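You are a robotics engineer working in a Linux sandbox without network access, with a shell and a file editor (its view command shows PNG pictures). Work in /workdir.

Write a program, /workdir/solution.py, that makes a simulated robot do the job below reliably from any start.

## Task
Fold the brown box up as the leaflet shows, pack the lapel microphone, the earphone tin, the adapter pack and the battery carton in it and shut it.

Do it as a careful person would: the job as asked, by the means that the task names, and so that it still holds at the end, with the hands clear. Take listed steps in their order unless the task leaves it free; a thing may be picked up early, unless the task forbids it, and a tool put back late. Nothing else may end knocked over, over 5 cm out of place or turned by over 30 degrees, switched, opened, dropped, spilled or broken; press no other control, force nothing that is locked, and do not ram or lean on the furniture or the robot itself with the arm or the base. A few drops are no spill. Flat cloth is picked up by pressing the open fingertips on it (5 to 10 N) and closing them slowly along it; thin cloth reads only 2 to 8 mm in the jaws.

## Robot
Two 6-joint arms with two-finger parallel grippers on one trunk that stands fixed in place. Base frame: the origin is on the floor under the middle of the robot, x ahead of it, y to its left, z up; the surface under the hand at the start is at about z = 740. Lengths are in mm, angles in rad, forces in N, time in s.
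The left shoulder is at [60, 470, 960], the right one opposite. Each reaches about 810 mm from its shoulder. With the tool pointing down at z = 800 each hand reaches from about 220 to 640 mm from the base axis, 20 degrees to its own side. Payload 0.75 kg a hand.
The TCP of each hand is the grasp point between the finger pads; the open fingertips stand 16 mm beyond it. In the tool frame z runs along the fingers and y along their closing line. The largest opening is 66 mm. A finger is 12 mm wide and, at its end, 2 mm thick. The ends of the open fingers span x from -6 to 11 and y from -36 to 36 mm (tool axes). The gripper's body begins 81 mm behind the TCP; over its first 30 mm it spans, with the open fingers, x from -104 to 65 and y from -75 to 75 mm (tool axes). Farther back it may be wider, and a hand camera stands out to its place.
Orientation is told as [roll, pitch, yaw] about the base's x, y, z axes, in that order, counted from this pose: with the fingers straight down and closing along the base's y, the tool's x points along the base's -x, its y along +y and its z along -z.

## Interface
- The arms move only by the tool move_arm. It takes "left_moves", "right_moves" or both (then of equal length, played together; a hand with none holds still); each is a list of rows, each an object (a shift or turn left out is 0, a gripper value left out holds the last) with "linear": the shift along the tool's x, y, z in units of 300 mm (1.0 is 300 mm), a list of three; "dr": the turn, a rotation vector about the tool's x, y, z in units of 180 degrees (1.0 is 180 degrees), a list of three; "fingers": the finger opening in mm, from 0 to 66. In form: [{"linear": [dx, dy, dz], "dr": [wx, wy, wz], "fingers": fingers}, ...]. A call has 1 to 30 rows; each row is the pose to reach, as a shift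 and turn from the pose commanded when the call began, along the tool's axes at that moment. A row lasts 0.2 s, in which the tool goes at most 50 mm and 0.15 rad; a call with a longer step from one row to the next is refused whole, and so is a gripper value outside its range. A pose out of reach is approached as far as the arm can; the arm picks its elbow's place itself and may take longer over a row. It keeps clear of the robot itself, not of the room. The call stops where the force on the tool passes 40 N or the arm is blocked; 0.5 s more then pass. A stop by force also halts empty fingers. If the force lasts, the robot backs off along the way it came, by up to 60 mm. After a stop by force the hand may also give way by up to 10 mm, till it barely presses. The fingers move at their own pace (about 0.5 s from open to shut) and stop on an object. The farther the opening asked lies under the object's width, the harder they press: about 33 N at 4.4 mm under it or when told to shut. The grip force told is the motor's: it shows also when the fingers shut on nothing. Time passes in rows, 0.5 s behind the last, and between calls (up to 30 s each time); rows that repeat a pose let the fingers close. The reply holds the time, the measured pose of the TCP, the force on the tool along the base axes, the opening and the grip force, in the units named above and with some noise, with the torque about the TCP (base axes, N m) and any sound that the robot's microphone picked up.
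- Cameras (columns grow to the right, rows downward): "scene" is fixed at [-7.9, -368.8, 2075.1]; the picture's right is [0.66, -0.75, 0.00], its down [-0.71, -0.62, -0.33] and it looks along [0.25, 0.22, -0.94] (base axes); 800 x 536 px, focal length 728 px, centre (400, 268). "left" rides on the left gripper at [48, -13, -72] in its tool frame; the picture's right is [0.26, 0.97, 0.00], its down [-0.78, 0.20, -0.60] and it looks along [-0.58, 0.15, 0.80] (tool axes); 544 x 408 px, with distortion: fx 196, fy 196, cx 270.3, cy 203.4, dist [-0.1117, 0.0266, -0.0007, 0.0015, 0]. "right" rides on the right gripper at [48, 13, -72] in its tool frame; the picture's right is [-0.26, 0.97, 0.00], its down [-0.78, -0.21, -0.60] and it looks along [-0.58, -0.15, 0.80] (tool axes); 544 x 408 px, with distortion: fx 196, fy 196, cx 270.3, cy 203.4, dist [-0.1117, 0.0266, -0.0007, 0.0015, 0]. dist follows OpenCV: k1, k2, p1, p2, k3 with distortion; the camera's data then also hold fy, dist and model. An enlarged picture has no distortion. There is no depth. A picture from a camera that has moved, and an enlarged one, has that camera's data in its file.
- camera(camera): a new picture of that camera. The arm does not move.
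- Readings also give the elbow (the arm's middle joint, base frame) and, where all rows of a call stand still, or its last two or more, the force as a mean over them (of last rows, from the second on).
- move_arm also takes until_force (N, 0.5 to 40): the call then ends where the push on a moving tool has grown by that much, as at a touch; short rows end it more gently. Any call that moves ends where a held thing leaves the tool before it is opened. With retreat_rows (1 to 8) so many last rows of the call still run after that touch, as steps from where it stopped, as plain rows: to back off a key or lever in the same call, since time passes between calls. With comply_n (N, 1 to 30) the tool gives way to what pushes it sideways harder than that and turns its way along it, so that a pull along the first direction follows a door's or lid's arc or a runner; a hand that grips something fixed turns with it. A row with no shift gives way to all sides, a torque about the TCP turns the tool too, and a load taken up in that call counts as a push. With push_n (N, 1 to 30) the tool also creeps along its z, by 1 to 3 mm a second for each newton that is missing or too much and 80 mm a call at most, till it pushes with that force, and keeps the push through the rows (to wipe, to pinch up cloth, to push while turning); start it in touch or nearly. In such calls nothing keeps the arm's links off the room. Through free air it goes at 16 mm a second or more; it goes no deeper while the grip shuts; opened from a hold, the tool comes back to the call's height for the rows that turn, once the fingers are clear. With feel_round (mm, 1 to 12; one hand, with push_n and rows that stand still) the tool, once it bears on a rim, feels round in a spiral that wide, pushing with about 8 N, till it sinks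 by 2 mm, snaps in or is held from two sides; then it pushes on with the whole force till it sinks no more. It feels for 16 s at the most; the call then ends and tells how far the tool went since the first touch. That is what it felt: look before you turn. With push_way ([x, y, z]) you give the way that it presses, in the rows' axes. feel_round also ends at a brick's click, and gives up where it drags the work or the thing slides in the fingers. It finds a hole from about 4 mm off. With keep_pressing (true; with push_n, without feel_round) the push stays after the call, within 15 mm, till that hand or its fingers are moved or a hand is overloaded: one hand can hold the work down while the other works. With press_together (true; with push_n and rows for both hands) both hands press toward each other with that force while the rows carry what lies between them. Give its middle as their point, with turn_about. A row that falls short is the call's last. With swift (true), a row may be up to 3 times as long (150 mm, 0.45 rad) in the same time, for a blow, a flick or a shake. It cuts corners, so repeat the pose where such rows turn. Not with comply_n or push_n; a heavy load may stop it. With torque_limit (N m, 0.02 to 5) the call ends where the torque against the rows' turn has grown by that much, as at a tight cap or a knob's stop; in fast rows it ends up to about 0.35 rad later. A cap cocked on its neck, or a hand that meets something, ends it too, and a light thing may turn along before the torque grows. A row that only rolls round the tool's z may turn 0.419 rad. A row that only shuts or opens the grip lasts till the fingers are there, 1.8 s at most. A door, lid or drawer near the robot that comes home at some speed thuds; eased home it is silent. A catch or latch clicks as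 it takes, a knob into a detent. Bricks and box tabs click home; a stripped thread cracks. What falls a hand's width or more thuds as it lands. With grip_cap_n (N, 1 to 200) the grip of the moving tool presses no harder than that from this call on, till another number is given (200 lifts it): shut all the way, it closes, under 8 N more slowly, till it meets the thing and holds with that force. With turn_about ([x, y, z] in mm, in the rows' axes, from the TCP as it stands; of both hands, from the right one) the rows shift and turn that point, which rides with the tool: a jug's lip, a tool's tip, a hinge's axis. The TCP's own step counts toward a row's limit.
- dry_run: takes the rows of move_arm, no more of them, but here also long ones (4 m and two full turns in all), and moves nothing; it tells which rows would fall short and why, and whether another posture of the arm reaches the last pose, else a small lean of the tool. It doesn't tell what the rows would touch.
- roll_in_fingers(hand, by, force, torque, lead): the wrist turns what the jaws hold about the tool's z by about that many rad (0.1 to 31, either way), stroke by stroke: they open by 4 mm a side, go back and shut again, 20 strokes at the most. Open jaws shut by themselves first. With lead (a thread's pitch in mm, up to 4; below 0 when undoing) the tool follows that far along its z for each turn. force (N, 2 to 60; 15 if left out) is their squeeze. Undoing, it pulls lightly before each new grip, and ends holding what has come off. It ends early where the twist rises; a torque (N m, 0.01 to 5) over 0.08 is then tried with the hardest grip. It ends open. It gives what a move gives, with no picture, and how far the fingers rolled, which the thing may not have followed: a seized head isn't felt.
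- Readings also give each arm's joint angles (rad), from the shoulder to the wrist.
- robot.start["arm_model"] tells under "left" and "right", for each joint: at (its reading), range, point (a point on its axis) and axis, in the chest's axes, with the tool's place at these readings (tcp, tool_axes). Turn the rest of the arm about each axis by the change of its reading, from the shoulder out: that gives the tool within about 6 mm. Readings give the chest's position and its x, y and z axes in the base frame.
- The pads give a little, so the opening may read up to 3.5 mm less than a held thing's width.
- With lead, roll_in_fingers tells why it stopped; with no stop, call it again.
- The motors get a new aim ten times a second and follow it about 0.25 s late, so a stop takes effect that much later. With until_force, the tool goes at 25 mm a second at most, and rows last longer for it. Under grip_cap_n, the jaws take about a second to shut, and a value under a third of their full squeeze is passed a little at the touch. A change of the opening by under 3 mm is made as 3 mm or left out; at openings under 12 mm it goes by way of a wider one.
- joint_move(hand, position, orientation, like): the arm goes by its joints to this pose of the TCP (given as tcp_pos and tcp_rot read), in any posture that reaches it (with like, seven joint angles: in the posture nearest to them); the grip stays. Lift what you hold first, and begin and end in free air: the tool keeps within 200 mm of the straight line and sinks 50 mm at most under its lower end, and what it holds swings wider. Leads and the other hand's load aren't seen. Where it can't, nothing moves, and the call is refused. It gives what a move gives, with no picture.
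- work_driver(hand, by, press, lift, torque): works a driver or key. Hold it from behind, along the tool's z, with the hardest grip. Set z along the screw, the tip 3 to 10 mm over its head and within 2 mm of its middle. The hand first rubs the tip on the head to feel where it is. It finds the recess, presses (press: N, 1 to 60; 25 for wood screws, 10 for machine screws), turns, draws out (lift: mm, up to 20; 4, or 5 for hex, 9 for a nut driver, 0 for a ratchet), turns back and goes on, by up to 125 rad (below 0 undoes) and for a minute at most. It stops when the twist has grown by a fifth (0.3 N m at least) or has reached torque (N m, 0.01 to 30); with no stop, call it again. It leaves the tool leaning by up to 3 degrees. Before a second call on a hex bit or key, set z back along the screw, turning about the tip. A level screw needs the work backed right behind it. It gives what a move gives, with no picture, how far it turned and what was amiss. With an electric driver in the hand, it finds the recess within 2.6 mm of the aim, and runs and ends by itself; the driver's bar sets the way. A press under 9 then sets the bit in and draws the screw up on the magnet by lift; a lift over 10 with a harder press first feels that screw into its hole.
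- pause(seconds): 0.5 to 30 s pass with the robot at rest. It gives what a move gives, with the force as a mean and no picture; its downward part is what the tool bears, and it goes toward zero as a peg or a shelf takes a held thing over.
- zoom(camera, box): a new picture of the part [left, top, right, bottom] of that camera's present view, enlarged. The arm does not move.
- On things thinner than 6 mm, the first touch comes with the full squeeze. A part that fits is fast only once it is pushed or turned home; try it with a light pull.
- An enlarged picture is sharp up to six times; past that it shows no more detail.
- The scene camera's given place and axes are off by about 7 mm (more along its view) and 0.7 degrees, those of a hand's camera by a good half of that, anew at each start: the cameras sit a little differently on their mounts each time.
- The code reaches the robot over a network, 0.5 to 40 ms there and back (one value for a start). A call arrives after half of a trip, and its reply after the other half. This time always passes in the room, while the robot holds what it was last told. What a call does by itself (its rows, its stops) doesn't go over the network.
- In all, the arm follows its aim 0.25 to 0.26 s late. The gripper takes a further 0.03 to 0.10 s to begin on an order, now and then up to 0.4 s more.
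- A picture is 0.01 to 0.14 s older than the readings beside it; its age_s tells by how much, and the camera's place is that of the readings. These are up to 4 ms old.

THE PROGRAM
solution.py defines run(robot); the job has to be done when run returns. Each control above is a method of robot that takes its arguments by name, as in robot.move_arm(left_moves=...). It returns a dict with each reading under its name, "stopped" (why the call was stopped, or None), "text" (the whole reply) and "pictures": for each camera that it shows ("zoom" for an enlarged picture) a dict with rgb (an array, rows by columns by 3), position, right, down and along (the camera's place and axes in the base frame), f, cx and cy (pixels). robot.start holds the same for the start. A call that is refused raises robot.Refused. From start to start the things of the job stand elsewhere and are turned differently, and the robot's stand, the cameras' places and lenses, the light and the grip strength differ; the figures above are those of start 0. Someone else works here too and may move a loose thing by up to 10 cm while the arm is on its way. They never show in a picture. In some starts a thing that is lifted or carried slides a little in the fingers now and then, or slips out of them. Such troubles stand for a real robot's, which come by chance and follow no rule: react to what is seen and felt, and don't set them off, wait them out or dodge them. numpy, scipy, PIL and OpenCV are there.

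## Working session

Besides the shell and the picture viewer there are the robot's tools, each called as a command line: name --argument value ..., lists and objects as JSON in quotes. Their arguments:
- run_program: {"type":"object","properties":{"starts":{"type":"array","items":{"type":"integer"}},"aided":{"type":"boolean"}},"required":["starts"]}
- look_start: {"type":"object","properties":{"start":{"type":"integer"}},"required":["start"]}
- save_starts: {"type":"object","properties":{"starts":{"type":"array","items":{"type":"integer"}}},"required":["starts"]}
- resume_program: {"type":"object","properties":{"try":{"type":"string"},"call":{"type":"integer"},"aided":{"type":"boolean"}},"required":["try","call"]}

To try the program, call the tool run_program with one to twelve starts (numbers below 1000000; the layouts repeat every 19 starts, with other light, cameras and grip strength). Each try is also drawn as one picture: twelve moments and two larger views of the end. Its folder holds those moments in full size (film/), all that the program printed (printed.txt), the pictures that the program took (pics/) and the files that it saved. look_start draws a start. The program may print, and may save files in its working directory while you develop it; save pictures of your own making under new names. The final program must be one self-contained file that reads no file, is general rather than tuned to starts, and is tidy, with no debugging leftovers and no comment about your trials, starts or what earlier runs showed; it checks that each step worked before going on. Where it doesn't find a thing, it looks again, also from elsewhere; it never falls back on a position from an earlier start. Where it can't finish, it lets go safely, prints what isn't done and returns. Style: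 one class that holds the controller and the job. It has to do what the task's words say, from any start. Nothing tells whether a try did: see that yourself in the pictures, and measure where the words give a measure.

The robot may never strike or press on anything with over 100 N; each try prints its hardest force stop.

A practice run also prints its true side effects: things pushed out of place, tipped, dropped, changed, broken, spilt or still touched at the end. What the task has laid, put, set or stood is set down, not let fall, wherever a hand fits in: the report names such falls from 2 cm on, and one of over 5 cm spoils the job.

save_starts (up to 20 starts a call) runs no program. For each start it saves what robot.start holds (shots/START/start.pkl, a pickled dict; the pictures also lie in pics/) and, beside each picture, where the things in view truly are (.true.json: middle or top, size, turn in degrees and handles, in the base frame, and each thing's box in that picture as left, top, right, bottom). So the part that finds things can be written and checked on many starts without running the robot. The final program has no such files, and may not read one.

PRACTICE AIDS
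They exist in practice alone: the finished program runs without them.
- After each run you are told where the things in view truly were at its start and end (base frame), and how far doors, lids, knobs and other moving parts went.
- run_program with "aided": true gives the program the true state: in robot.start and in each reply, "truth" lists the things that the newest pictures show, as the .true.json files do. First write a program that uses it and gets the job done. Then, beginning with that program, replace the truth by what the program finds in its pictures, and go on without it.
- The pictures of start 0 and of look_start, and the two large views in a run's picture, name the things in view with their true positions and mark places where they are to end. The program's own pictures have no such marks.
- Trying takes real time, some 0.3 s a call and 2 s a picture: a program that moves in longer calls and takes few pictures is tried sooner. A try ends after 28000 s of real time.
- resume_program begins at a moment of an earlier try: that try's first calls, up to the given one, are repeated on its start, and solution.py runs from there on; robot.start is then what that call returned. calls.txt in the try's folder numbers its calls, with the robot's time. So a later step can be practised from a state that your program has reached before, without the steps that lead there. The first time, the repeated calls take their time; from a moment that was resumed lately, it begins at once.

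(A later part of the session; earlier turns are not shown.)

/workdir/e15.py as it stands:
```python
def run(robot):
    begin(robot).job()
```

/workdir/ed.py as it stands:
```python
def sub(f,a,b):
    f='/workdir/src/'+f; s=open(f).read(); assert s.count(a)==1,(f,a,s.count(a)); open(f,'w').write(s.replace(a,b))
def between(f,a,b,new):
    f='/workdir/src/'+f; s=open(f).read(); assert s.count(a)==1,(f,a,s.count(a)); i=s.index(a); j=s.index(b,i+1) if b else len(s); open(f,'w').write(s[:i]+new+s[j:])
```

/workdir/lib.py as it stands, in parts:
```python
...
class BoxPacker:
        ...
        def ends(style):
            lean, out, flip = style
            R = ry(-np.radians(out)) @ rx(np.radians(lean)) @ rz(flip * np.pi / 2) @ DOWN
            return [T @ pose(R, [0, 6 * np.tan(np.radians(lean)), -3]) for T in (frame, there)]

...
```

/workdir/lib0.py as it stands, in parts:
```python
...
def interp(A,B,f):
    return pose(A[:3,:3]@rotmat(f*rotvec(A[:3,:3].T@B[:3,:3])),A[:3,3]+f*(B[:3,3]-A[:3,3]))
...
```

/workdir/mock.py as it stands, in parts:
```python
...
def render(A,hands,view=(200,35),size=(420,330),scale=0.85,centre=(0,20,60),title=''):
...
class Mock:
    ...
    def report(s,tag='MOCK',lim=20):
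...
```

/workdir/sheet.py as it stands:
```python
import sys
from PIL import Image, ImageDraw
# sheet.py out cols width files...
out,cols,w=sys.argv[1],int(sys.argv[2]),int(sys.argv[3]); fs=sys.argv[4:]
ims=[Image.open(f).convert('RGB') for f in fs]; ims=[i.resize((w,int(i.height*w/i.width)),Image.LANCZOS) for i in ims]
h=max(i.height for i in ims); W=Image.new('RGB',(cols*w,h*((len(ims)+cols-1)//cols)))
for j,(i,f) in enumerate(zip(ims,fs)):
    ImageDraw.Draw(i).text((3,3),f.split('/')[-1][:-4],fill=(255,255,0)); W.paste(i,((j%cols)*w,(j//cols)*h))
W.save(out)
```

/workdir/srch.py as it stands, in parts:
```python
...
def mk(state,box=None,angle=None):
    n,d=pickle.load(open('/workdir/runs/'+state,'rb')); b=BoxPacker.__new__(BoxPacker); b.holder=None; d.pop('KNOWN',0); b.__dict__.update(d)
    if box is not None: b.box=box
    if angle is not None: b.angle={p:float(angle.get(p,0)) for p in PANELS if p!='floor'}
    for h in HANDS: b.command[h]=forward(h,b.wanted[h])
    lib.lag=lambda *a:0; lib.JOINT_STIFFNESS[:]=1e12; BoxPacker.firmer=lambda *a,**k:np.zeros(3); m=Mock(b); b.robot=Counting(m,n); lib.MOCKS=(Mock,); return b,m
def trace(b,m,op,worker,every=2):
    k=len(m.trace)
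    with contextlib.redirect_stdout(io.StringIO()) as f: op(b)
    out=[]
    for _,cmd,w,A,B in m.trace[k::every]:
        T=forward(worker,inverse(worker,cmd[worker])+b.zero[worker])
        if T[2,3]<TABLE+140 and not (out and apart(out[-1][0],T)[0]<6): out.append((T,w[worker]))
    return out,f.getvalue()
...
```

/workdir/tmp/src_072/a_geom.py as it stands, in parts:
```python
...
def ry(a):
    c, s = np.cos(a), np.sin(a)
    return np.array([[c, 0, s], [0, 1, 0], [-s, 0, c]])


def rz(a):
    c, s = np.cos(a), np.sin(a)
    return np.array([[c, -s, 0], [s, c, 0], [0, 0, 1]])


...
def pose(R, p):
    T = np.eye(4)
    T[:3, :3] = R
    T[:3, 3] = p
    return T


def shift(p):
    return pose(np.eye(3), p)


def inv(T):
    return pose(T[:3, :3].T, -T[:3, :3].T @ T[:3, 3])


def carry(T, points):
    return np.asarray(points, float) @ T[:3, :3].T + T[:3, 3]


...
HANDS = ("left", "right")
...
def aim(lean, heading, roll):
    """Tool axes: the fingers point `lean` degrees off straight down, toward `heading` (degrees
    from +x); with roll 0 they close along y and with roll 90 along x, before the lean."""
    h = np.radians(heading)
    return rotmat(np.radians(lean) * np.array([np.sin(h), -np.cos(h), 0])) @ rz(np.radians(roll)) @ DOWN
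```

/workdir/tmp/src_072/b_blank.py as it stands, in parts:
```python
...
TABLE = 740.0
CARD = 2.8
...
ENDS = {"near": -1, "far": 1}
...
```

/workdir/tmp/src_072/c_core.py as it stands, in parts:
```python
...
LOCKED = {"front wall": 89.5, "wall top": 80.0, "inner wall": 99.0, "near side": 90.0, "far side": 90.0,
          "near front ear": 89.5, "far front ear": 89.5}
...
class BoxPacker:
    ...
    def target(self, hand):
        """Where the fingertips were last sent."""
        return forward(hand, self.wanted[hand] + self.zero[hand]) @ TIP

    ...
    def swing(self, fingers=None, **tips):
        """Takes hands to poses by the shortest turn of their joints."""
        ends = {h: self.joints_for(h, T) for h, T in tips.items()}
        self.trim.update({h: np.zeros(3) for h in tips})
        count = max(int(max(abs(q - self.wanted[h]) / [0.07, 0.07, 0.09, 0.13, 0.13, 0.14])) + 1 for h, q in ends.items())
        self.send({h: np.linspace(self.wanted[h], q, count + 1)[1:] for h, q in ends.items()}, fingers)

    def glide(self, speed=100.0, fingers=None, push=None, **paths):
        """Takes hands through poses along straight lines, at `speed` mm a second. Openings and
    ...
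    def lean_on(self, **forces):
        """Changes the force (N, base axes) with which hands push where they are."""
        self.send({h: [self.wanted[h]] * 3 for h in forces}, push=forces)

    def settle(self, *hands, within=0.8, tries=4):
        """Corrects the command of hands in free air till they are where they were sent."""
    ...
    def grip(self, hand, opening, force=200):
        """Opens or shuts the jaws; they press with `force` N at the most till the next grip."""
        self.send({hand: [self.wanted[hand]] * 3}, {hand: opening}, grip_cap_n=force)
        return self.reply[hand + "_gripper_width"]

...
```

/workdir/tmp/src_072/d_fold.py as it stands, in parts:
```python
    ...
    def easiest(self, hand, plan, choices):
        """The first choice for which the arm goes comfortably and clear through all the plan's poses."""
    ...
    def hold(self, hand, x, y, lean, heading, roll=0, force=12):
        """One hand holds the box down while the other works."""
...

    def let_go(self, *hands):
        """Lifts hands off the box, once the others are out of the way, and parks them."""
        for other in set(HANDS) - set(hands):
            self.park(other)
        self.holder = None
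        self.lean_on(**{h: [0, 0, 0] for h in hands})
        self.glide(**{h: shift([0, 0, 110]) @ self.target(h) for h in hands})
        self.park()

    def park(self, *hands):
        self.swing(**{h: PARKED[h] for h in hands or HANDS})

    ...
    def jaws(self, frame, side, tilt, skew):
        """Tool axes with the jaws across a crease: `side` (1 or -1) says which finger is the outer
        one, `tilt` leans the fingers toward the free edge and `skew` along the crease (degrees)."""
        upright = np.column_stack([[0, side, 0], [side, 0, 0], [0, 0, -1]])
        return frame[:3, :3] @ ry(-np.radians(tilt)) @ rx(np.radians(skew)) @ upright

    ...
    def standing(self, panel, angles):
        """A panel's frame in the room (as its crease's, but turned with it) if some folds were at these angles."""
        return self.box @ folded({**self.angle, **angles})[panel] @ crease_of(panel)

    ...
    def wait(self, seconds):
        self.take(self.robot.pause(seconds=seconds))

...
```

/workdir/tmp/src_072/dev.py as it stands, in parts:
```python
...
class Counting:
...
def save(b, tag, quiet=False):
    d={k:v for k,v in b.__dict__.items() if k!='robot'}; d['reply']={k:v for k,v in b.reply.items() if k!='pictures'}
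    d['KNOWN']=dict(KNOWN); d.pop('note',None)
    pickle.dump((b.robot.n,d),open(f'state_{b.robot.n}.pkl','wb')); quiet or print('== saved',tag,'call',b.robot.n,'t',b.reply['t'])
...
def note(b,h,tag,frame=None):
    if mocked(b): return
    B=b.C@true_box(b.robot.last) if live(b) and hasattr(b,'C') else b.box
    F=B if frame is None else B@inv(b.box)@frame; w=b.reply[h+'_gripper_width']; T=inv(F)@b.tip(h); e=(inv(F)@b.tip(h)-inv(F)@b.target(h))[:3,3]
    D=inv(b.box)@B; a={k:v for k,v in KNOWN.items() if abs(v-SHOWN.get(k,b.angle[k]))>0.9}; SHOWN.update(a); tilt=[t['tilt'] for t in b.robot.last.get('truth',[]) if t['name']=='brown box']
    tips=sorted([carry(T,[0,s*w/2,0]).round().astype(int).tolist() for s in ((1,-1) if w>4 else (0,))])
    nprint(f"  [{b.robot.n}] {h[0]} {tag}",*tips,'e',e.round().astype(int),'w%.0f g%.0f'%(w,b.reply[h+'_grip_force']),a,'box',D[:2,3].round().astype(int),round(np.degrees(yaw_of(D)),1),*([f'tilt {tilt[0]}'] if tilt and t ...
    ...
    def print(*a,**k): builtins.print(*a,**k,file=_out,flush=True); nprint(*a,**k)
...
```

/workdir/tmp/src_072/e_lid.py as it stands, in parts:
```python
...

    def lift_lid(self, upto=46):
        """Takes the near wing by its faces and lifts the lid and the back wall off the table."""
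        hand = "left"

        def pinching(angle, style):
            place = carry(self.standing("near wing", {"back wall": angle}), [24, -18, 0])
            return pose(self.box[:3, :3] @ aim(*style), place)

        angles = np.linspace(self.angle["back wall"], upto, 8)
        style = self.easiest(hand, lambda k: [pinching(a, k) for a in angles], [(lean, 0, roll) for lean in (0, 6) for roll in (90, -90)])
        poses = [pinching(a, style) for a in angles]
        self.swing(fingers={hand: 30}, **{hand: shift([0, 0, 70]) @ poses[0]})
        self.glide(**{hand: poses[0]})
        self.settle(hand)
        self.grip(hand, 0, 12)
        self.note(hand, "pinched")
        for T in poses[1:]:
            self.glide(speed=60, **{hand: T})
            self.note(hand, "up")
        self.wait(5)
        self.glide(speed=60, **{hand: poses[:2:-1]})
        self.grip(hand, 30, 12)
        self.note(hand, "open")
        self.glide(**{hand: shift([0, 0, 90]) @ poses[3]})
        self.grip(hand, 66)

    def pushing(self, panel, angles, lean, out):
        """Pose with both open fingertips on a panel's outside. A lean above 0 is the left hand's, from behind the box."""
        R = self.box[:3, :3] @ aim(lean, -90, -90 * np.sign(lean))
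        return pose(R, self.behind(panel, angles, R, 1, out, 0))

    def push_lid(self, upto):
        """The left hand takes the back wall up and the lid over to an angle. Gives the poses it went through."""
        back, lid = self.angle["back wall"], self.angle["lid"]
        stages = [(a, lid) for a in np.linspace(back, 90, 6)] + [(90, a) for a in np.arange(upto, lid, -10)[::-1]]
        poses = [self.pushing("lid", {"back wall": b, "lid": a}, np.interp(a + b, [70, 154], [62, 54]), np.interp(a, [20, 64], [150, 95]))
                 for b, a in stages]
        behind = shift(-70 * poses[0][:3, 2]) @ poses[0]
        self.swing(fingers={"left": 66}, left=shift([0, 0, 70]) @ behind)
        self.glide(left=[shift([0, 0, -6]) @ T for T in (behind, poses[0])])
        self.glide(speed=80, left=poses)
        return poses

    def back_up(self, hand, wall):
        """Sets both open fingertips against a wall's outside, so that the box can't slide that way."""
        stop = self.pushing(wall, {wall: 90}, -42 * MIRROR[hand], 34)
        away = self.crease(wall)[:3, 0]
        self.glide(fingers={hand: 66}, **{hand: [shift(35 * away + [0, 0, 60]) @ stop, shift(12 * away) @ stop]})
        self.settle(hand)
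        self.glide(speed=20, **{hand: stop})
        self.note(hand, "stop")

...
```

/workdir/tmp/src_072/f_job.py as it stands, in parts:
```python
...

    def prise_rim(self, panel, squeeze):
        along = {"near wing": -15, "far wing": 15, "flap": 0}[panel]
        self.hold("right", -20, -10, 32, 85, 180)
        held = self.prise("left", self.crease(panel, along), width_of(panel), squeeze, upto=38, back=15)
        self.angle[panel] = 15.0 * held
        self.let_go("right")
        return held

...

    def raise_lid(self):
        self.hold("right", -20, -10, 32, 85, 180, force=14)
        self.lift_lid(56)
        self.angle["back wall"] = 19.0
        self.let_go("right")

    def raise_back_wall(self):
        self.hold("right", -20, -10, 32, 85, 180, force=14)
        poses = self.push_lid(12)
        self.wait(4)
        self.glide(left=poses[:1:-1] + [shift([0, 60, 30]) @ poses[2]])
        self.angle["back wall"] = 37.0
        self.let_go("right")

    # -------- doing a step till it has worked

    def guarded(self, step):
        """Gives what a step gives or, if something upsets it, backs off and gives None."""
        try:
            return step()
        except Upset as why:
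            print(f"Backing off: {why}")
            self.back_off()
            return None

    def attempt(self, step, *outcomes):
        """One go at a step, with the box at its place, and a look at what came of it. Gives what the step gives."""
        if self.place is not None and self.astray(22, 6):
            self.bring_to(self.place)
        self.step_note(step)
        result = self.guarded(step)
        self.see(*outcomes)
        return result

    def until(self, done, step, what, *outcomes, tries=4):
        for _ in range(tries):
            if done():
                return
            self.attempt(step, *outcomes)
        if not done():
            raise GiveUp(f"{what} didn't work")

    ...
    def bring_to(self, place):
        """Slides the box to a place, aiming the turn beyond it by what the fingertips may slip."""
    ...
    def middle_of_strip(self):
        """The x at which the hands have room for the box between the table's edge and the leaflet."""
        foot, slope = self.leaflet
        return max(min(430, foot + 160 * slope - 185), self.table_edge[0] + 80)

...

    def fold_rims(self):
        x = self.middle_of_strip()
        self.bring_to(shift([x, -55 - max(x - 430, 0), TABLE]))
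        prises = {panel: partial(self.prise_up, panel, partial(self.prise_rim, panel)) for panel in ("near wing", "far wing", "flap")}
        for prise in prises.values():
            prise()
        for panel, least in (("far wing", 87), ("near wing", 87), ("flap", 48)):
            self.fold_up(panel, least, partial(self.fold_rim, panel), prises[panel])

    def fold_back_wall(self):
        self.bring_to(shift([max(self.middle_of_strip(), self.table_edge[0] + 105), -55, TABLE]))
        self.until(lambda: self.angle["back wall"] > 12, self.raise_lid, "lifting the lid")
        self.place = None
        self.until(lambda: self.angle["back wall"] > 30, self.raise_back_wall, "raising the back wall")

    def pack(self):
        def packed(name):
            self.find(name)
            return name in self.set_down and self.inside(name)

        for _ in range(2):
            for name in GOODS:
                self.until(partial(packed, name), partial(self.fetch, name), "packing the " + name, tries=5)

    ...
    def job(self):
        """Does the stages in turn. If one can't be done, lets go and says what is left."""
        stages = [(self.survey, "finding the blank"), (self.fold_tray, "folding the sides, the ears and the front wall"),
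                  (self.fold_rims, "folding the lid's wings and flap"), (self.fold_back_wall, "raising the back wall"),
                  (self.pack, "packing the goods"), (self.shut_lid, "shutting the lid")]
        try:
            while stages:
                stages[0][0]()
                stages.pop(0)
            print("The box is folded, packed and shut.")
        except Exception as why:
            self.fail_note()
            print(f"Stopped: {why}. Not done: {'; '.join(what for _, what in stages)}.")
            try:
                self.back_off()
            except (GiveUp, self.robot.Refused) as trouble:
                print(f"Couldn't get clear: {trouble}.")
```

```bash
cd /workdir && sed -n '/STEP shut/,$p' runs/071_start158/notes.txt | cut -c1-200; python3 sheet.py tmp/a.png 3 620 runs/071_start158/s_435_slide.png runs/071_start158/s_664_raise_lid.png runs/071_start158/s_681_raise_back_wall.png; cat mock.py | head -70
```

```text
STEP shut 771
  easiest right -1 19.7
  [779] r stop [-31, -96, 40] [35, -96, 39] e [1 1 4] w66 g0 {} box [-1 -1] -0.2
  [783] l over [-30, 7, 99] [36, 8, 99] e [2 0 0] w66 g0 {'back wall': 90.5, 'lid': 62.2, 'wall top': 81.4, 'inner wall': 97.7} box [0 0] 0.0
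  [791] r on lid [0, -87, 124] [0, -34, 119] e [ 0 -2 -3] w53 g0 {'near back ear': 90.0, 'far back ear': 90.0} box [0 0] 0.1
  [798] l stop [-31, 97, 37] [35, 97, 37] e [1 0 1] w66 g0 {'lid': 63.3} box [0 0] 0.0
  [799] r f0 [-1. -0.  3.] [1, -83, 125] [1, -33, 126] e [1 0 4] w50 g0 {'lid': 59.5} box [0 0] 0.0
  [800] r f1 [-1.  0.  0.] [1, -81, 117] [1, -35, 123] e [ 1 -2  1] w46 g1 {'flap': 68.6, 'lid': 61.3} box [0 0] 0.0
  [801] r f2 [ 0.  2. -1.] [1, -76, 112] [1, -35, 122] e [ 1 -3  1] w42 g1 {'flap': 81.8} box [0 0] 0.0
  [802] r f3 [ 1.  3. -2.] [1, -71, 110] [2, -35, 123] e [ 1 -2  1] w38 g1 {'flap': 92.7, 'back wall': 88.7, 'lid': 63.5} box [0 0] 0.0
  [803] r f4 [ 1.  5. -3.] [2, -66, 105] [2, -35, 119] e [ 2 -1  0] w34 g2 {'flap': 102.3, 'back wall': 86.8, 'lid': 66.6} box [0 0] 0.0
  [804] r insist [ 1.  5. -3.] [1, -66, 106] [2, -35, 120] e [ 1 -1  1] w34 g1 {} box [0 0] 0.0
  [805] r insist [ 1.  5. -3.] [1, -66, 105] [2, -36, 120] e [ 1 -2  1] w34 g1 {'flap': 101.1} box [0 0] 0.0
  [806] r insist [ 1.  6. -4.] [1, -66, 106] [2, -36, 120] e [ 1 -1  1] w34 g0 {} box [0 0] 0.0
  [807] r f0 [ 1.  7. -5.] [2, -67, 97] [2, -37, 114] e [1 1 4] w34 g1 {'flap': 104.0, 'lid': 69.9} box [0 0] -0.3
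  [808] r f1 [ 1.  6. -6.] [1, -72, 79] [1, -43, 97] e [ 0 -1 -4] w34 g2 {'flap': 101.8, 'lid': 76.1} box [-1  0] -0.3
  [809] r f2 [-1.  4. -2.] [1, -75, 73] [1, -45, 91] e [-1  0 -1] w34 g2 {'flap': 97.9, 'lid': 78.5} box [-2  0] -0.3
  [810] r f3 [-1.  4. -1.] [1, -78, 64] [1, -48, 81] e [-1  0 -1] w34 g2 {'flap': 92.5, 'lid': 82.2} box [-2  0] -0.3
  [811] r f0 [-1.  4. -1.] [1, -79, 60] [1, -45, 79] e [-1  3 -1] w38 g1 {'flap': 91.2} box [-2  0] -0.3
  [812] r f1 [-1.  2.  1.] [-3, -83, 60] [-3, -42, 78] e [-5  6 -1] w45 g0 {} box [-2 -1] -0.3
  [813] r f2 [-1. -1.  2.] [1, -97, 69] [1, -46, 79] e [-1  2  1] w52 g0 {} box [-2 -1] -0.3
  [814] r f3 [-0. -1.  1.] [2, -102, 76] [2, -46, 75] e [0 1 1] w56 g1 {'lid': 84.0} box [-2 -2] -0.3
  [815] r f4 [-1. -2.  1.] [3, -106, 81] [3, -48, 70] e [1 0 0] w59 g0 {'lid': 86.1} box [-2 -2] -0.3
  [816] r f5 [-1. -2.  1.] [2, -108, 71] [2, -50, 59] e [-1 -1  0] w59 g0 {'flap': 89.0, 'lid': 90.1} box [-2 -2] -0.3
  [817] r f6 [-0. -0.  0.] [2, -108, 61] [2, -50, 50] e [ 0 -2 -1] w59 g0 {'flap': 86.1, 'lid': 93.7} box [-2 -2] -0.3
  [818] r insist [1. 0. 1.] [1, -108, 60] [1, -51, 48] e [-1 -2 -2] w59 g0 {} box [-2 -2] -0.3
  [819] r insist [1. 1. 1.] [2, -108, 60] [2, -51, 48] e [-1 -2 -2] w59 g0 {} box [-2 -2] -0.3
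  [820] r insist [2. 2. 2.] [2, -50, 49] [3, -107, 61] e [ 0 -1 -2] w59 g0 {} box [-2 -2] -0.3
  [820] r pressed [2, -50, 49] [3, -107, 61] e [ 0 -1 -2] w59 g0 {} box [-2 -2] -0.3
SEE 826 shut [428. -55.] 2.0 {'front wall': 89.5, 'wall top': 80.0, 'inner wall': 99.0, 'back wall': 87.9, 'lid': 96.5, 'flap': 87.0, 'near side': 90.0, 'near front ear': 89.5, 'near back ear': 85.5, 
The box is folded, packed and shut.
"""offline kinematic stand-in: checks reach, wrist margin and clearances of a script"""
from lib import *
import lib
from scipy.spatial import ConvexHull
import itertools
def boxv(x,y,z): return np.array(list(itertools.product(x,y,z)),float)
def hand_parts(w,hand):
    P={}
    for s in (1,-1):
        v=np.vstack([boxv((-3,8.4),(0,2),(16,)),boxv((-19,24),(5.5,25.5),(-37,)),boxv((-24,29),(7,28),(-53,)),boxv((-17,22),(7,28),(-75,))])
        P['f%+d'%s]=(v+[0,w/2,0])*[1,s,1]
    P['rail']=boxv((-22,22),(-76,76),(-99,-74)); P['body']=boxv((-28,28),(-30,30),(-200,-99))
    P['d405']=np.vstack([boxv((-104,),(-25,25),(-128,-103)),boxv((-62,),(-25,25),(-146,-118)),boxv((-25,),(-12,12),(-125,-88))])
    c=13*MIRROR[hand]; P['cam']=np.vstack([boxv((38,65),(c-12,c+12),(-93,-68)),boxv((20,),(c-4,c+4),(-95,-88))])
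    return P
def dense(v,step=7):
    H=ConvexHull(v); out=[v]
    for s in H.simplices:
        a,b,c=v[s]; n=int(max(np.linalg.norm(b-a),np.linalg.norm(c-a),np.linalg.norm(c-b))/step)+1
        out.append([a+(b-a)*i/n+(c-a)*j/n for i in range(n+1) for j in range(n+1-i)])
    p=np.vstack(out); return p[np.unique((p/(step*0.6)).round(),axis=0,return_index=True)[1]]
_c={}
def cached(w,hand):
    k=(round(w),hand)
    if k not in _c: _c[k]={n:(v,np.unique(ConvexHull(v).equations.round(5),axis=0),np.vstack([v,dense(v)])) for n,v in hand_parts(k[0],hand).items()}
    return _c[k]
def hand_gap(Tl,wl,Tr,wr):
    best=(1e9,); D=inv(Tl)@Tr
    for n,(v,E,_) in cached(wl,'left').items():
        for m,(_,_,p) in cached(wr,'right').items():
            best=min(best,((carry(D,p)@E[:,:3].T+E[:,3]).max(1).min(),n,m))
    return best
def panel_solids(A):
    F=folded({p:A.get(p,0) for p in PANELS}); return {n:carry(F[n],[(x,y,z) for x,y in PANELS[n][3] for z in (0,2.8)]) for n in PANELS}
_d={}
def flat_dense(n):
    if n not in _d: _d[n]=dense(np.array([(x,y,z) for x,y in PANELS[n][3] for z in (0,2.8)],float),5)
    return _d[n]
def panel_gaps(A,T,w,hand,lim=6,skip=()):
    """T: TCP pose in the box frame"""
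    out={}
    for n,F in folded({p:A.get(p,0) for p in PANELS}).items():
        p=carry(inv(T)@F,flat_dense(n)); p=p[(abs(p-[0,0,-90])<[125,95,125]).all(1)]
        if not len(p): continue
        for m,(_,E,_) in cached(w,hand).items():
            if m in skip: continue
            d=(p@E[:,:3].T+E[:,3]).max(1).min()
            if d<lim: out[n+'/'+m]=round(float(d),1)
    return out
def render(A,hands,view=(200,35),size=(420,330),scale=0.85,centre=(0,20,60),title=''):
    az,el=np.radians(view); d=-np.array([np.cos(el)*np.cos(az),np.cos(el)*np.sin(az),np.sin(el)]); r=unit(np.cross(d,[0,0,1])); dn=np.cross(d,r)
    W,H=size; im=np.full((H,W,3),235,np.uint8); zb=np.full((H,W),1e9)
    S=[(v,(200,150,90)) for v in panel_solids(A).values()]
    for h,(T,w) in hands.items(): S+=[(carry(T,v),(90,110,190) if h=='left' else (190,80,80)) for v in hand_parts(w,h).values()]
    for v,col in S:
        Hh=ConvexHull(v); q=(v-centre)@np.c_[r,dn,d]; q[:,:2]=q[:,:2]*scale+[W/2,H/2]
        for s,e in zip(Hh.simplices,Hh.equations):
            if e[:3]@d>-1e-3: continue
            m=np.zeros((H,W),np.uint8); cv2.fillConvexPoly(m,np.round(q[s,:2]*16).astype(np.int32),1,shift=4); ii,jj=np.nonzero(m)
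            co=np.linalg.lstsq(np.c_[q[s,:2],np.ones(3)],q[s,2],rcond=None)[0]; z=np.clip(co[0]*jj+co[1]*ii+co[2],q[s,2].min(),q[s,2].max()); k=z<zb[ii,jj]
            zb[ii[k],jj[k]]=z[k]; im[ii[k],jj[k]]=np.array(col)*(0.55+0.45*abs(e[:3]@unit([0.3,0.5,0.8])))
    cv2.putText(im,title,(4,14),0,0.45,(0,0,0)); return im
class Mock:
    Refused=Exception
    def __init__(s,b):
        s.b=b; s.cmd={h:b.command[h].copy() for h in HANDS}; s.w={h:b.reply[h+'_gripper_width'] for h in HANDS}; s.start=b.reply; s.trace=[]; s.k=0
    def move_arm(s,left_moves=None,right_moves=None,**kw):
        M={h:m for h,m in (('left',left_moves),('right',right_moves)) if m}; c0=dict(s.cmd); s.k+=1
        for i in range(len(next(iter(M.values())))):
            for h,m in M.items():
```

View /workdir/tmp/a.png

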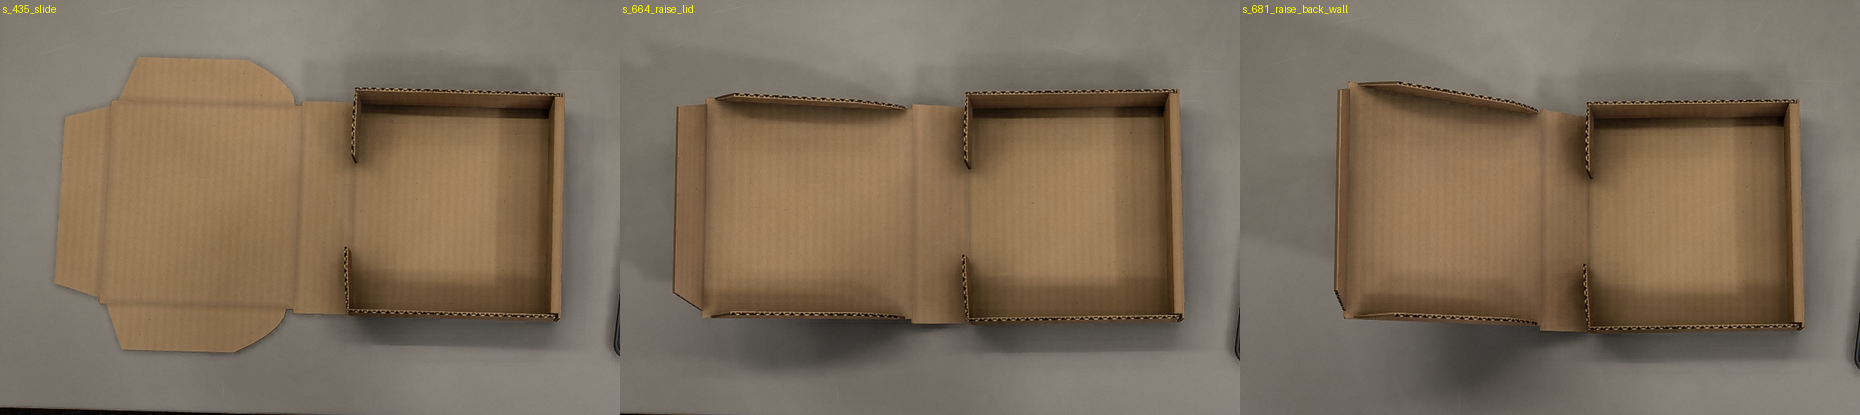

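```bash
cd /workdir && sed -n 70,140p mock.py; cat mockall.py; cat notes.sh last.sh outs.sh
```

```text
            for h,m in M.items():
                s.cmd[h]=c0[h]@pose(rotmat(np.array(m[i]['dr'])*np.pi),np.array(m[i]['linear'])*300); s.w[h]=m[i].get('fingers',s.w[h])
            s.trace.append((s.k,dict(s.cmd),dict(s.w),dict(s.b.angle),s.b.box.copy()))
        r={'stopped':None,'text':'','t':0}
        for h in HANDS:
            q=inverse(h,s.cmd[h]); r[h+'_joint angles']=np.insert(q,2,0); r[h+'_gripper_width']=s.w[h]; r[h+'_wrist_force']=[0,0,0]; r[h+'_tcp_pos']=s.cmd[h][:3,3]; r[h+'_tcp_rot']=Rotation.from_matrix(s.cmd[h][:3,:3]@DOWN).as_euler('xyz')
        return r
    def pause(s,seconds): return s.b.reply
    def report(s,tag='MOCK',lim=20):
        W={}
        def low(k,v,info):
            if k not in W or v<W[k][0]: W[k]=(round(float(v),1),info)
        for k,cmd,w,A,B in s.trace:
            T={}
            for h in HANDS:
                q=inverse(h,cmd[h]); T[h]=forward(h,q+s.b.zero[h]); low(h+' q5',np.degrees(q[4]),k); low(h+' lim',np.degrees(min((q-JOINT_LOW).min(),(JOINT_HIGH-q).min())),k); low(h+' elbow',np.degrees(q[2])-11.3,k)
                for n,(v,_,_) in cached(w[h],h).items():
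                    p=carry(T[h],v)
                    if n[0]!='f': low(h+' table',p[:,2].min()-TABLE,(k,n))
                    low(h+' easel',((getattr(s,'foot',900)-p[:,0]+0.62*(p[:,2]-TABLE))*0.85).min(),(k,n)); low(h+' stand',np.maximum(p[:,0]-180,p[:,2]-835).min(),(k,n))
            for h in HANDS:
                if np.linalg.norm(T[h][:3,3]-B[:3,3])<420:
                    for key,g in panel_gaps(A,inv(B)@T[h],w[h],h,lim=8,skip=('f+1','f-1')).items(): low(h[0]+' '+key,g,k)
            if apart(T['left'],T['right'])[0]<350: g=hand_gap(T['left'],w['left'],T['right'],w['right']); low('hands',g[0],(k,)+g[1:])
        print(tag,{k:v for k,v in W.items() if v[0]<lim})
if __name__=='__main__':
    import sys
    ns={}; src=open(sys.argv[1]).read(); ns.update(vars(lib)); keep={}
    def mbegin(robot,state=None):
        n,d=pickle.load(open('/workdir/runs/'+state,'rb')); b=BoxPacker.__new__(BoxPacker); b.holder=None; b.trim={h:np.zeros(3) for h in HANDS}; b.push={h:np.zeros(3) for h in HANDS}; b.angle={p:0.0 for p in PANELS if p!='floor'}; b.__dict__.update(d)
        for h in HANDS: b.command[h]=forward(h,b.wanted[h])
        lib.lag=lambda *a:0; lib.JOINT_STIFFNESS[:]=1e12; BoxPacker.firmer=lambda *a,**k:np.zeros(3); keep['m']=Mock(b); b.robot=Counting(keep['m'],n); print('RESUME',state.split('/')[0],n); return b
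    lib.MOCKS=(Mock,)
    nop=lambda *a,**k:None; lib.snap=nop
    ns.update(begin=mbegin,sync=nop,snap=nop,hsnap=nop,save=nop,show=nop); exec(src,ns)
    try: ns['run'](None)
    finally: keep['m'].report()
"""whole job in the mock for a place: python3 mockall.py x foot [yA yB yaw]"""
from srch import *
import sys
x,foot=float(sys.argv[1]),float(sys.argv[2]); yA,yB,yaw=[float(v) for v in (sys.argv[3:6] or (90,-45,0))]; only=sys.argv[6:] 
BoxPacker.check_box=lambda b:None; BoxPacker.feel_table=lambda b,h:-3.0
b,m=mk('045_start14/state_553.pkl',pose(rz(np.radians(yaw)),[x,yA,740]),{}); m.foot=foot; b.leaflet=(foot,0); b.zero={h:np.zeros(6) for h in HANDS}; b.park()
gr=BoxPacker.grip
def do(name,f,after={}):
    m.trace=[]
    if only and not any(o in name for o in only): b.angle.update(after); return
    with contextlib.redirect_stdout(io.StringIO()) as o:
        try: f()
        except GiveUp as e: print('easiest GIVEUP',e,'-99'); b.holder=None; b.park()
    m.trace=m.trace[::2]; b.angle.update(after)
    m.report(name+' '+' '.join(l.strip()[8:].replace(' ','') for l in o.getvalue().split('\n') if 'easiest' in l and float(l.split()[-1])<0),8)
pr=BoxPacker.prise; BoxPacker.wait=lambda b,s:b.reply.update({h+'_gripper_width':50 for h in HANDS}) 
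for e in ENDS: do('prise '+e+' side',lambda:b.prise_side(e,14),{e+' side':16})
for e in ENDS: do('fold '+e+' side',lambda:b.fold_side(e),{e+' side':92,e+' front ear':-40,e+' back ear':-40})
for w in ('front','back'):
    for e in ENDS: do(f'{e} {w} ear',lambda:b.turn_ear_in(e,w),{f'{e} {w} ear':86})
do('prise front',lambda:b.prise_front(14),{'wall top':2,'inner wall':7})
do('raise front',lambda:b.fold_front(b.raise_front_wall),dict(zip(FRONT,(52,39,10))))
do('roll front',lambda:b.fold_front(b.roll_front_wall),dict(zip(FRONT,(89.5,80,99))))
B=pose(rz(np.radians(yaw)),[x,yB,740]); do('slide',lambda:b.slide(B)); b.box=B
for p in ('near wing','far wing','flap'): do('prise '+p,lambda:b.prise_rim(p,14),{p:18})
for p in ('far wing','near wing','flap'): do('fold '+p,lambda:b.fold_rim(p),{p:60 if p=='flap' else 92})
do('lift lid',b.raise_lid,{'back wall':19}); do('back wall',b.raise_back_wall,{'back wall':37})
do('shut',b.shut)
#!/bin/bash
# notes.sh from to [run] : notes of calls in a range
cd /workdir; d=${3:+runs/$3*}; d=${d:-$(ls -d runs/* | tail -1)}
awk -v a=$1 -v b=$2 '{ if (match($0,/^  \[[0-9]+\]/)) n=substr($0,4,RLENGTH-4)+0; else if ($1=="SEE") n=$2+0; if (n>=a && n<=b) print }' $d/notes.txt | sed 's/  */ /g; s/, /,/g; s/\[ /[/g; s/{} //; s/'"'"'//g' | cut -c1-220
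#!/bin/bash
cd /workdir; d=$(ls -d runs/* | tail -1); echo $d; grep -v easiest $d/out.txt | cut -c1-${1:-230}
#!/bin/bash
# outs.sh N : short account of the last N runs
cd /workdir; for d in $(ls -d runs/* | tail -${1:-1}); do echo "== $d"; python3 - $d $2 <<'Q'
import sys,re,ast
prev={}; line=''; brief=len(sys.argv)>2; steps=[]
for l in open(sys.argv[1]+'/out.txt'):
    l=l.rstrip()
    if l.startswith('STEP'): line=l[5:]; steps.append(line.split()[0])
    elif l.startswith('SEE'):
        m=re.match(r'SEE (\d+) \S+ (\[.*?\]) (\S+) (\{.*\}) \|(.*)',l); A=eval(m.group(4))
        ch={k:round(v) for k,v in A.items() if abs(v-prev.get(k,0))>3}; prev=A
        if not brief or 'misfit' in m.group(5) or 'xy' in m.group(5) or line.endswith('_18',0,len(line.split()[0]) if line else 0) or (len(steps)>1 and steps[-1] in steps[:-1] and steps[-1]!='slide') or steps[-1:]==['shut']: print(' ',line,'->',*re.sub(r'[.\[\]]','',m.group(2)).split(),m.group(3),ch or '',m.group(5).strip())
        line=''
    elif 'easiest' in l:
        if float(l.split()[-1])<-3: print('   ',l.strip())
    elif l.startswith('  find'):
        w=l.split()
        if 'TRUE' in l or 'None' in l or float(w[5])>1.6: print('  ',l)
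    elif l.startswith(('left','right','blank','{','SOUND','scene fit True','scene [0.','edge')) and 'thud' not in l or not l: pass
    elif l.startswith('cal rms'): print('   ',l[:13],l[l.index('box'):])
    elif l.startswith(('  upset','Backing')) and 'force' in l: pass
    elif l.startswith('STOP'): print('   ',steps[-1:],l[:60])
    else: print('   ',l[:160])
print('  steps',len(steps),'slides',steps.count('slide'))
Q
done | tr -d "'" | sed 's/np.float64//g'
```

```bash
cd /workdir && cat srch.py && python3 - <<'E'
from ed import *
between('e_lid.py','    def lift_lid(','    def pushing(self, panel','''    def tip_tray(self, upto=52):
        """Takes the near side by its faces and tips the tray while the left hand holds the back wall
        down. Set down again, the tray lifts the back wall and the lid off the table."""
        hand, crease = "right", self.crease("back wall")

        def pinching(angle, style):
            tipped = crease @ pose(ry(np.radians(angle)), 0) @ inv(crease) @ self.box
            return pose(self.box[:3, :3] @ aim(*style), carry(tipped, [-96.5, 5, 27]))

        angles = np.linspace(0, upto, 8)
        styles = [(lean, 90, roll) for lean in (6, 12) for roll in (90, -90)]
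        style = self.easiest(hand, lambda k: [pinching(a, k) for a in angles], styles)
        poses = [pinching(a, style) for a in angles]
        self.swing(fingers={hand: 36}, **{hand: shift([0, 0, 80]) @ poses[0]})
        self.glide(**{hand: poses[0]})
        self.settle(hand)
        self.grip(hand, 0, 16)
        self.note(hand, "pinched")
        for T in poses[1:]:
            self.glide(speed=40, **{hand: T})
            self.note(hand, "up")
        self.wait(6)
        self.note(hand, "held")
        self.glide(speed=60, **{hand: poses[:1:-1]})
        self.note(hand, "back")
        self.lift_off("left")
        self.glide(speed=40, **{hand: poses[1::-1]})
        self.grip(hand, 30, 16)
        self.note(hand, "open")
        self.glide(**{hand: shift([0, 0, 90]) @ poses[0]})
        self.grip(hand, 66)

    def reach_in(self, start, opening):
        """Brings the left hand to a pose at the raised lid, coming along its fingers."""
        before = start @ shift([0, 0, -80])
        self.swing(fingers={"left": opening}, left=shift([0, 30, 50]) @ before)
        self.glide(left=[before, start])
        self.settle("left", tries=2)

    def draw_out(self):
        out = self.target("left") @ shift([0, 0, -80])
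        self.glide(left=[out, shift([0, 30, 50]) @ out])

    def twist(self, panel, out, along, upto, skews):
        """Takes a panel of the raised lid by its faces, `out` and `along` from its crease, and turns it
        about that. The fingers point at the crease, but for a skew toward one of its ends."""
        def pinching(angle, style):
            side, skew = style
            R = rz(np.radians(skew)) @ np.column_stack([[0, -side, 0], [0, 0, side], [-1, 0, 0]])
            return self.standing(panel, {panel: angle}) @ pose(R, [out, along, 0])

        angles, rest = np.linspace(self.angle[panel], upto, 10), 0.63 * (upto - 9)
        styles = [(side, skew) for skew in skews for side in (1, -1)]
        style = self.easiest("left", lambda k: [pinching(a, k) @ shift([0, 0, z]) for a in angles for z in (0, -40)], styles)
        self.reach_in(pinching(angles[0], style), 40)
        self.note("left", "round", self.crease(panel))
        self.grip("left", 0)
        self.note("left", "pinched", self.crease(panel))
        for a in angles[1:]:
            self.glide(speed=40, left=pinching(a, style))
            self.note("left", f"at {a:.0f}", self.crease(panel))
        self.wait(8)
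        self.note("left", "held", self.crease(panel))
        self.glide(speed=60, left=[pinching(a, style) for a in np.linspace(upto, rest, 4)[1:]])
        self.grip("left", 24)
        self.note("left", "open", self.crease(panel))
        self.draw_out()
        self.angle[panel] = rest

    def squeeze_wing(self, end, upto=160):
        """One fingertip takes a half-folded wing on toward the lid, which the other backs."""
        panel, s = end + " wing", ENDS[end]
        crease = self.crease(panel)

        def squeezing(angle, style):
            """The hand's pose and opening."""
            side, skew = style
            R = self.jaws(crease, side, 250, -s * skew)
            on_wing = self.behind(panel, {panel: angle}, R, -side, 31, 48 * s)
            to_lid = (carry(inv(crease), on_wing)[2] + CARD) / -(side * R[:, 1] @ crease[:3, 2])
            opening = min(to_lid + np.interp(angle, [80, 115], [14, 0]), 66)
            return pose(R, on_wing) @ shift([0, side * opening / 2, 0]), opening

        angles = np.linspace(self.angle[panel] - 14, upto, 12)
        styles = [(side, skew) for skew in (62, 68, 56) for side in (1, -1)]
        style = self.easiest("left", lambda k: [squeezing(a, k)[0] @ shift([0, 0, z]) for a in angles[::5] for z in (0, -40)], styles)
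        poses, openings = zip(*[squeezing(a, style) for a in angles])
        self.reach_in(poses[0], openings[0])
        self.note("left", "beside", crease)
        for a, T, w in zip(angles[1:], poses[1:], openings[1:]):
            self.glide(speed=30, fingers={"left": [w]}, left=T)
            self.note("left", f"at {a:.0f}", crease)
        self.wait(8)
        self.note("left", "held", crease)
        self.glide(speed=60, fingers={"left": openings[-2:0:-1]}, left=list(poses[-2:0:-1]))
        self.note("left", "back", crease)
        self.draw_out()
        self.angle[panel] = 0.63 * (upto - 9)

''')
between('e_lid.py','    def push_lid(','    def back_up(','''    def push_lid(self, upto):
        """The left hand takes the back wall up and the lid over to an angle. Gives the poses it went through."""
        def pushing(back, lid):
            by_flap = self.angle["flap"] < 20 and back < 50
            panel, out = ("flap", 10) if by_flap else ("lid", np.interp(lid, [20, 64], [150, 95]))
            return self.pushing(panel, {"back wall": back, "lid": lid}, np.interp(back + lid, [70, 154], [62, 54]), out)

        poses = [pushing(back, self.angle["lid"]) for back in np.linspace(self.angle["back wall"], 90, 6)]
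        poses += [pushing(90, lid) for lid in np.arange(upto, self.angle["lid"], -10)[::-1]]
        behind = shift(-70 * poses[0][:3, 2]) @ poses[0]
        self.swing(fingers={"left": 66}, left=shift([0, 0, 70]) @ behind)
        self.glide(left=[shift([0, 0, -6]) @ T for T in (behind, poses[0])])
        self.glide(speed=80, left=poses)
        return poses

''')
between('d_fold.py','    def let_go(','    def park(','''    def lift_off(self, *hands):
        self.holder = None
        self.lean_on(**{h: [0, 0, 0] for h in hands})
        self.glide(**{h: shift([0, 0, 110]) @ self.target(h) for h in hands})

    def let_go(self, *hands):
        """Lifts hands off the box, once the others are out of the way, and parks them."""
        for other in set(HANDS) - set(hands):
            self.park(other)
        self.lift_off(*hands)
        self.park()

''')
between('f_job.py','    def prise_rim(','    # -------- doing a step','''    def raise_lid(self):
        self.hold("left", 40, 118, 40, -82)
        self.tip_tray()
        self.angle["back wall"] = 16.0
        self.park()

    def hold_tray(self):
        self.hold("right", -20, -10, 32, 85, 180, force=14)

    def raise_back_wall(self):
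        self.hold_tray()
        poses = self.push_lid(12)
        self.note("left", "up")
        self.wait(6)
        self.note("left", "held")
        self.glide(left=poses[:1:-1] + [shift([0, 60, 30]) @ poses[2]])
        self.angle["back wall"] = 39.0
        self.let_go("right")

    def fold_wing(self, end):
        panel, s = end + " wing", ENDS[end]
        self.hold_tray()
        if self.angle[panel] < 58:
            self.twist(panel, 30, 54 * s, 120, (75 * s, 80 * s, 70 * s))
        else:
            self.squeeze_wing(end)
        self.let_go("right")

    def fold_flap(self):
        self.hold_tray()
        self.twist("flap", 20, 0, 100, (-35, -45, -25))
        self.let_go("right")

''')
between('f_job.py','    def fold_rims(','    def pack(','''    def fold_back_wall(self):
        x = self.middle_of_strip()
        self.bring_to(shift([max(x, self.table_edge[0] + 105), -55, TABLE]))
        self.until(lambda: self.angle["back wall"] > 12, self.raise_lid, "lifting the lid")
        self.place = None
        self.until(lambda: self.angle["back wall"] > 30, self.raise_back_wall, "raising the back wall")

    def fold_rims(self):
        for end in ("far", "near"):
            self.until(lambda: self.angle[end + " wing"] > 87, partial(self.fold_wing, end), f"folding the {end} wing", tries=6)
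        self.until(lambda: self.angle["flap"] > 48, self.fold_flap, "folding the flap")

''')
sub('f_job.py','''(self.fold_rims, "folding the lid's wings and flap"), (self.fold_back_wall, "raising the back wall"),''','''(self.fold_back_wall, "raising the back wall"), (self.fold_rims, "folding the lid's wings and flap"),''')
E
./mk.sh e15.py
cat > mock2.py <<'E'
"""lid steps in the mock: python3 mock2.py x foot [y yaw back]"""
from srch import *
import sys
x,foot=float(sys.argv[1]),float(sys.argv[2]); y,yaw,back=[float(v) for v in (sys.argv[3:6] or (-55,0,39))]; draw=sys.argv[6:]
BoxPacker.check_box=lambda b:None
A={**LOCKED,'near back ear':87,'far back ear':87}
b,m=mk('045_start14/state_553.pkl',pose(rz(np.radians(yaw)),[x,y,740]),A); m.foot=foot; b.leaflet=(foot,0); b.zero={h:np.zeros(6) for h in HANDS}; b.park()
BoxPacker.wait=lambda b,s:None
ims=[]
def do(name,f,after={}):
    m.trace=[]
    with contextlib.redirect_stdout(io.StringIO()) as o:
        try: f()
        except (GiveUp,Upset) as e: print('easiest GIVEUP',e,'-99'); b.holder=None; b.park()
    if any(d in name for d in draw):
        for k,cmd,w,A,B in m.trace[len(m.trace)//10::len(m.trace)//10][:8]:
            ims.append(render(A,{h:(inv(B)@cmd[h],w[h]) for h in HANDS},centre=(0,170,130),scale=0.6,title=f'{name} {k}'))
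    m.trace=m.trace[::2]; b.angle.update(after)
    m.report(name+' '+' '.join(l.strip()[8:].replace(' ','').replace('np.int64','') for l in o.getvalue().split('\n') if 'easiest' in l),12)
do('tip',b.raise_lid,{'back wall':16}); do('back wall',b.raise_back_wall,{'back wall':back})
for e in ('far','near'):
    do('twist '+e,lambda:b.fold_wing(e),{e+' wing':70}); do('squeeze '+e,lambda:b.fold_wing(e),{e+' wing':95})
do('flap',b.fold_flap,{'flap':57})
if ims: Image.fromarray(np.vstack([np.hstack(ims[i:i+4]) for i in range(0,len(ims),4)])).save('tmp/a.png')
E
python3 mock2.py 430 640 | sed 's/np.float64//g'
```

```text
"""search holder places for an op: srch(state, op, hand, candidates)"""
from mock import *
import io, contextlib
def mk(state,box=None,angle=None):
    n,d=pickle.load(open('/workdir/runs/'+state,'rb')); b=BoxPacker.__new__(BoxPacker); b.holder=None; d.pop('KNOWN',0); b.__dict__.update(d)
    if box is not None: b.box=box
    if angle is not None: b.angle={p:float(angle.get(p,0)) for p in PANELS if p!='floor'}
    for h in HANDS: b.command[h]=forward(h,b.wanted[h])
    lib.lag=lambda *a:0; lib.JOINT_STIFFNESS[:]=1e12; BoxPacker.firmer=lambda *a,**k:np.zeros(3); m=Mock(b); b.robot=Counting(m,n); lib.MOCKS=(Mock,); return b,m
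def trace(b,m,op,worker,every=2):
    k=len(m.trace)
    with contextlib.redirect_stdout(io.StringIO()) as f: op(b)
    out=[]
    for _,cmd,w,A,B in m.trace[k::every]:
        T=forward(worker,inverse(worker,cmd[worker])+b.zero[worker])
        if T[2,3]<TABLE+140 and not (out and apart(out[-1][0],T)[0]<6): out.append((T,w[worker]))
    return out,f.getvalue()
def score(b,holder,place,tr,angles):
    T=b.on_card(*place); e=min(ease(holder,T),ease(holder,shift([0,0,110])@T)); T=T@inv(TIP)
    if e<-3: return -99,e,0
    g=min((hand_gap(T,0,W,w) if holder=='left' else hand_gap(W,w,T,0))[0] for W,w in tr)
    p=min([min(list(panel_gaps(A,inv(b.box)@shift([0,0,9])@T,0,holder,lim=30).items()) and [v for k,v in panel_gaps(A,inv(b.box)@T,0,holder,lim=30).items() if not(k.split('/')[0] in('floor','front wall') and k[-2:] in('+1','-1'))] or [30]) for A in angles])
    return round(g),round(e),round(p)
tip left(40,(-82))15.8 right(6,90,90)20.5 {}
back wall right(32,(85))13.8 {}
twist far right(32,(85))13.8 left(-1,75)6.2 {}
squeeze far right(32,(85))13.8 left(1,68)3.3 {'left lim': (8.7, 65)}
twist near right(32,(85))13.8 left(-1,-75)9.4 {}
squeeze near right(32,(85))13.8 left(1,62)13.3 {}
flap right(32,(85))13.8 left(1,-25)-36.6 GIVEUPthelefthandcan'treach[430.221.897.]-99 {'left lim': (1.5, 137)}
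```

```bash
cd /workdir && sed -i 's/(-35, -45, -25))/(35, 45, 25))/' src/f_job.py && ./mk.sh e15.py && python3 mock2.py 430 640 -55 0 39 squeeze flap | sed 's/np.float64//g'
```

```text
tip left(40,(-82))15.8 right(6,90,90)20.5 {}
back wall right(32,(85))13.8 {}
twist far right(32,(85))13.8 left(-1,75)6.2 {}
squeeze far right(32,(85))13.8 left(1,68)3.3 {'left lim': (8.7, 65)}
twist near right(32,(85))13.8 left(-1,-75)9.4 {}
squeeze near right(32,(85))13.8 left(1,62)13.3 {}
flap right(32,(85))13.8 left(-1,25)4.1 {}
```

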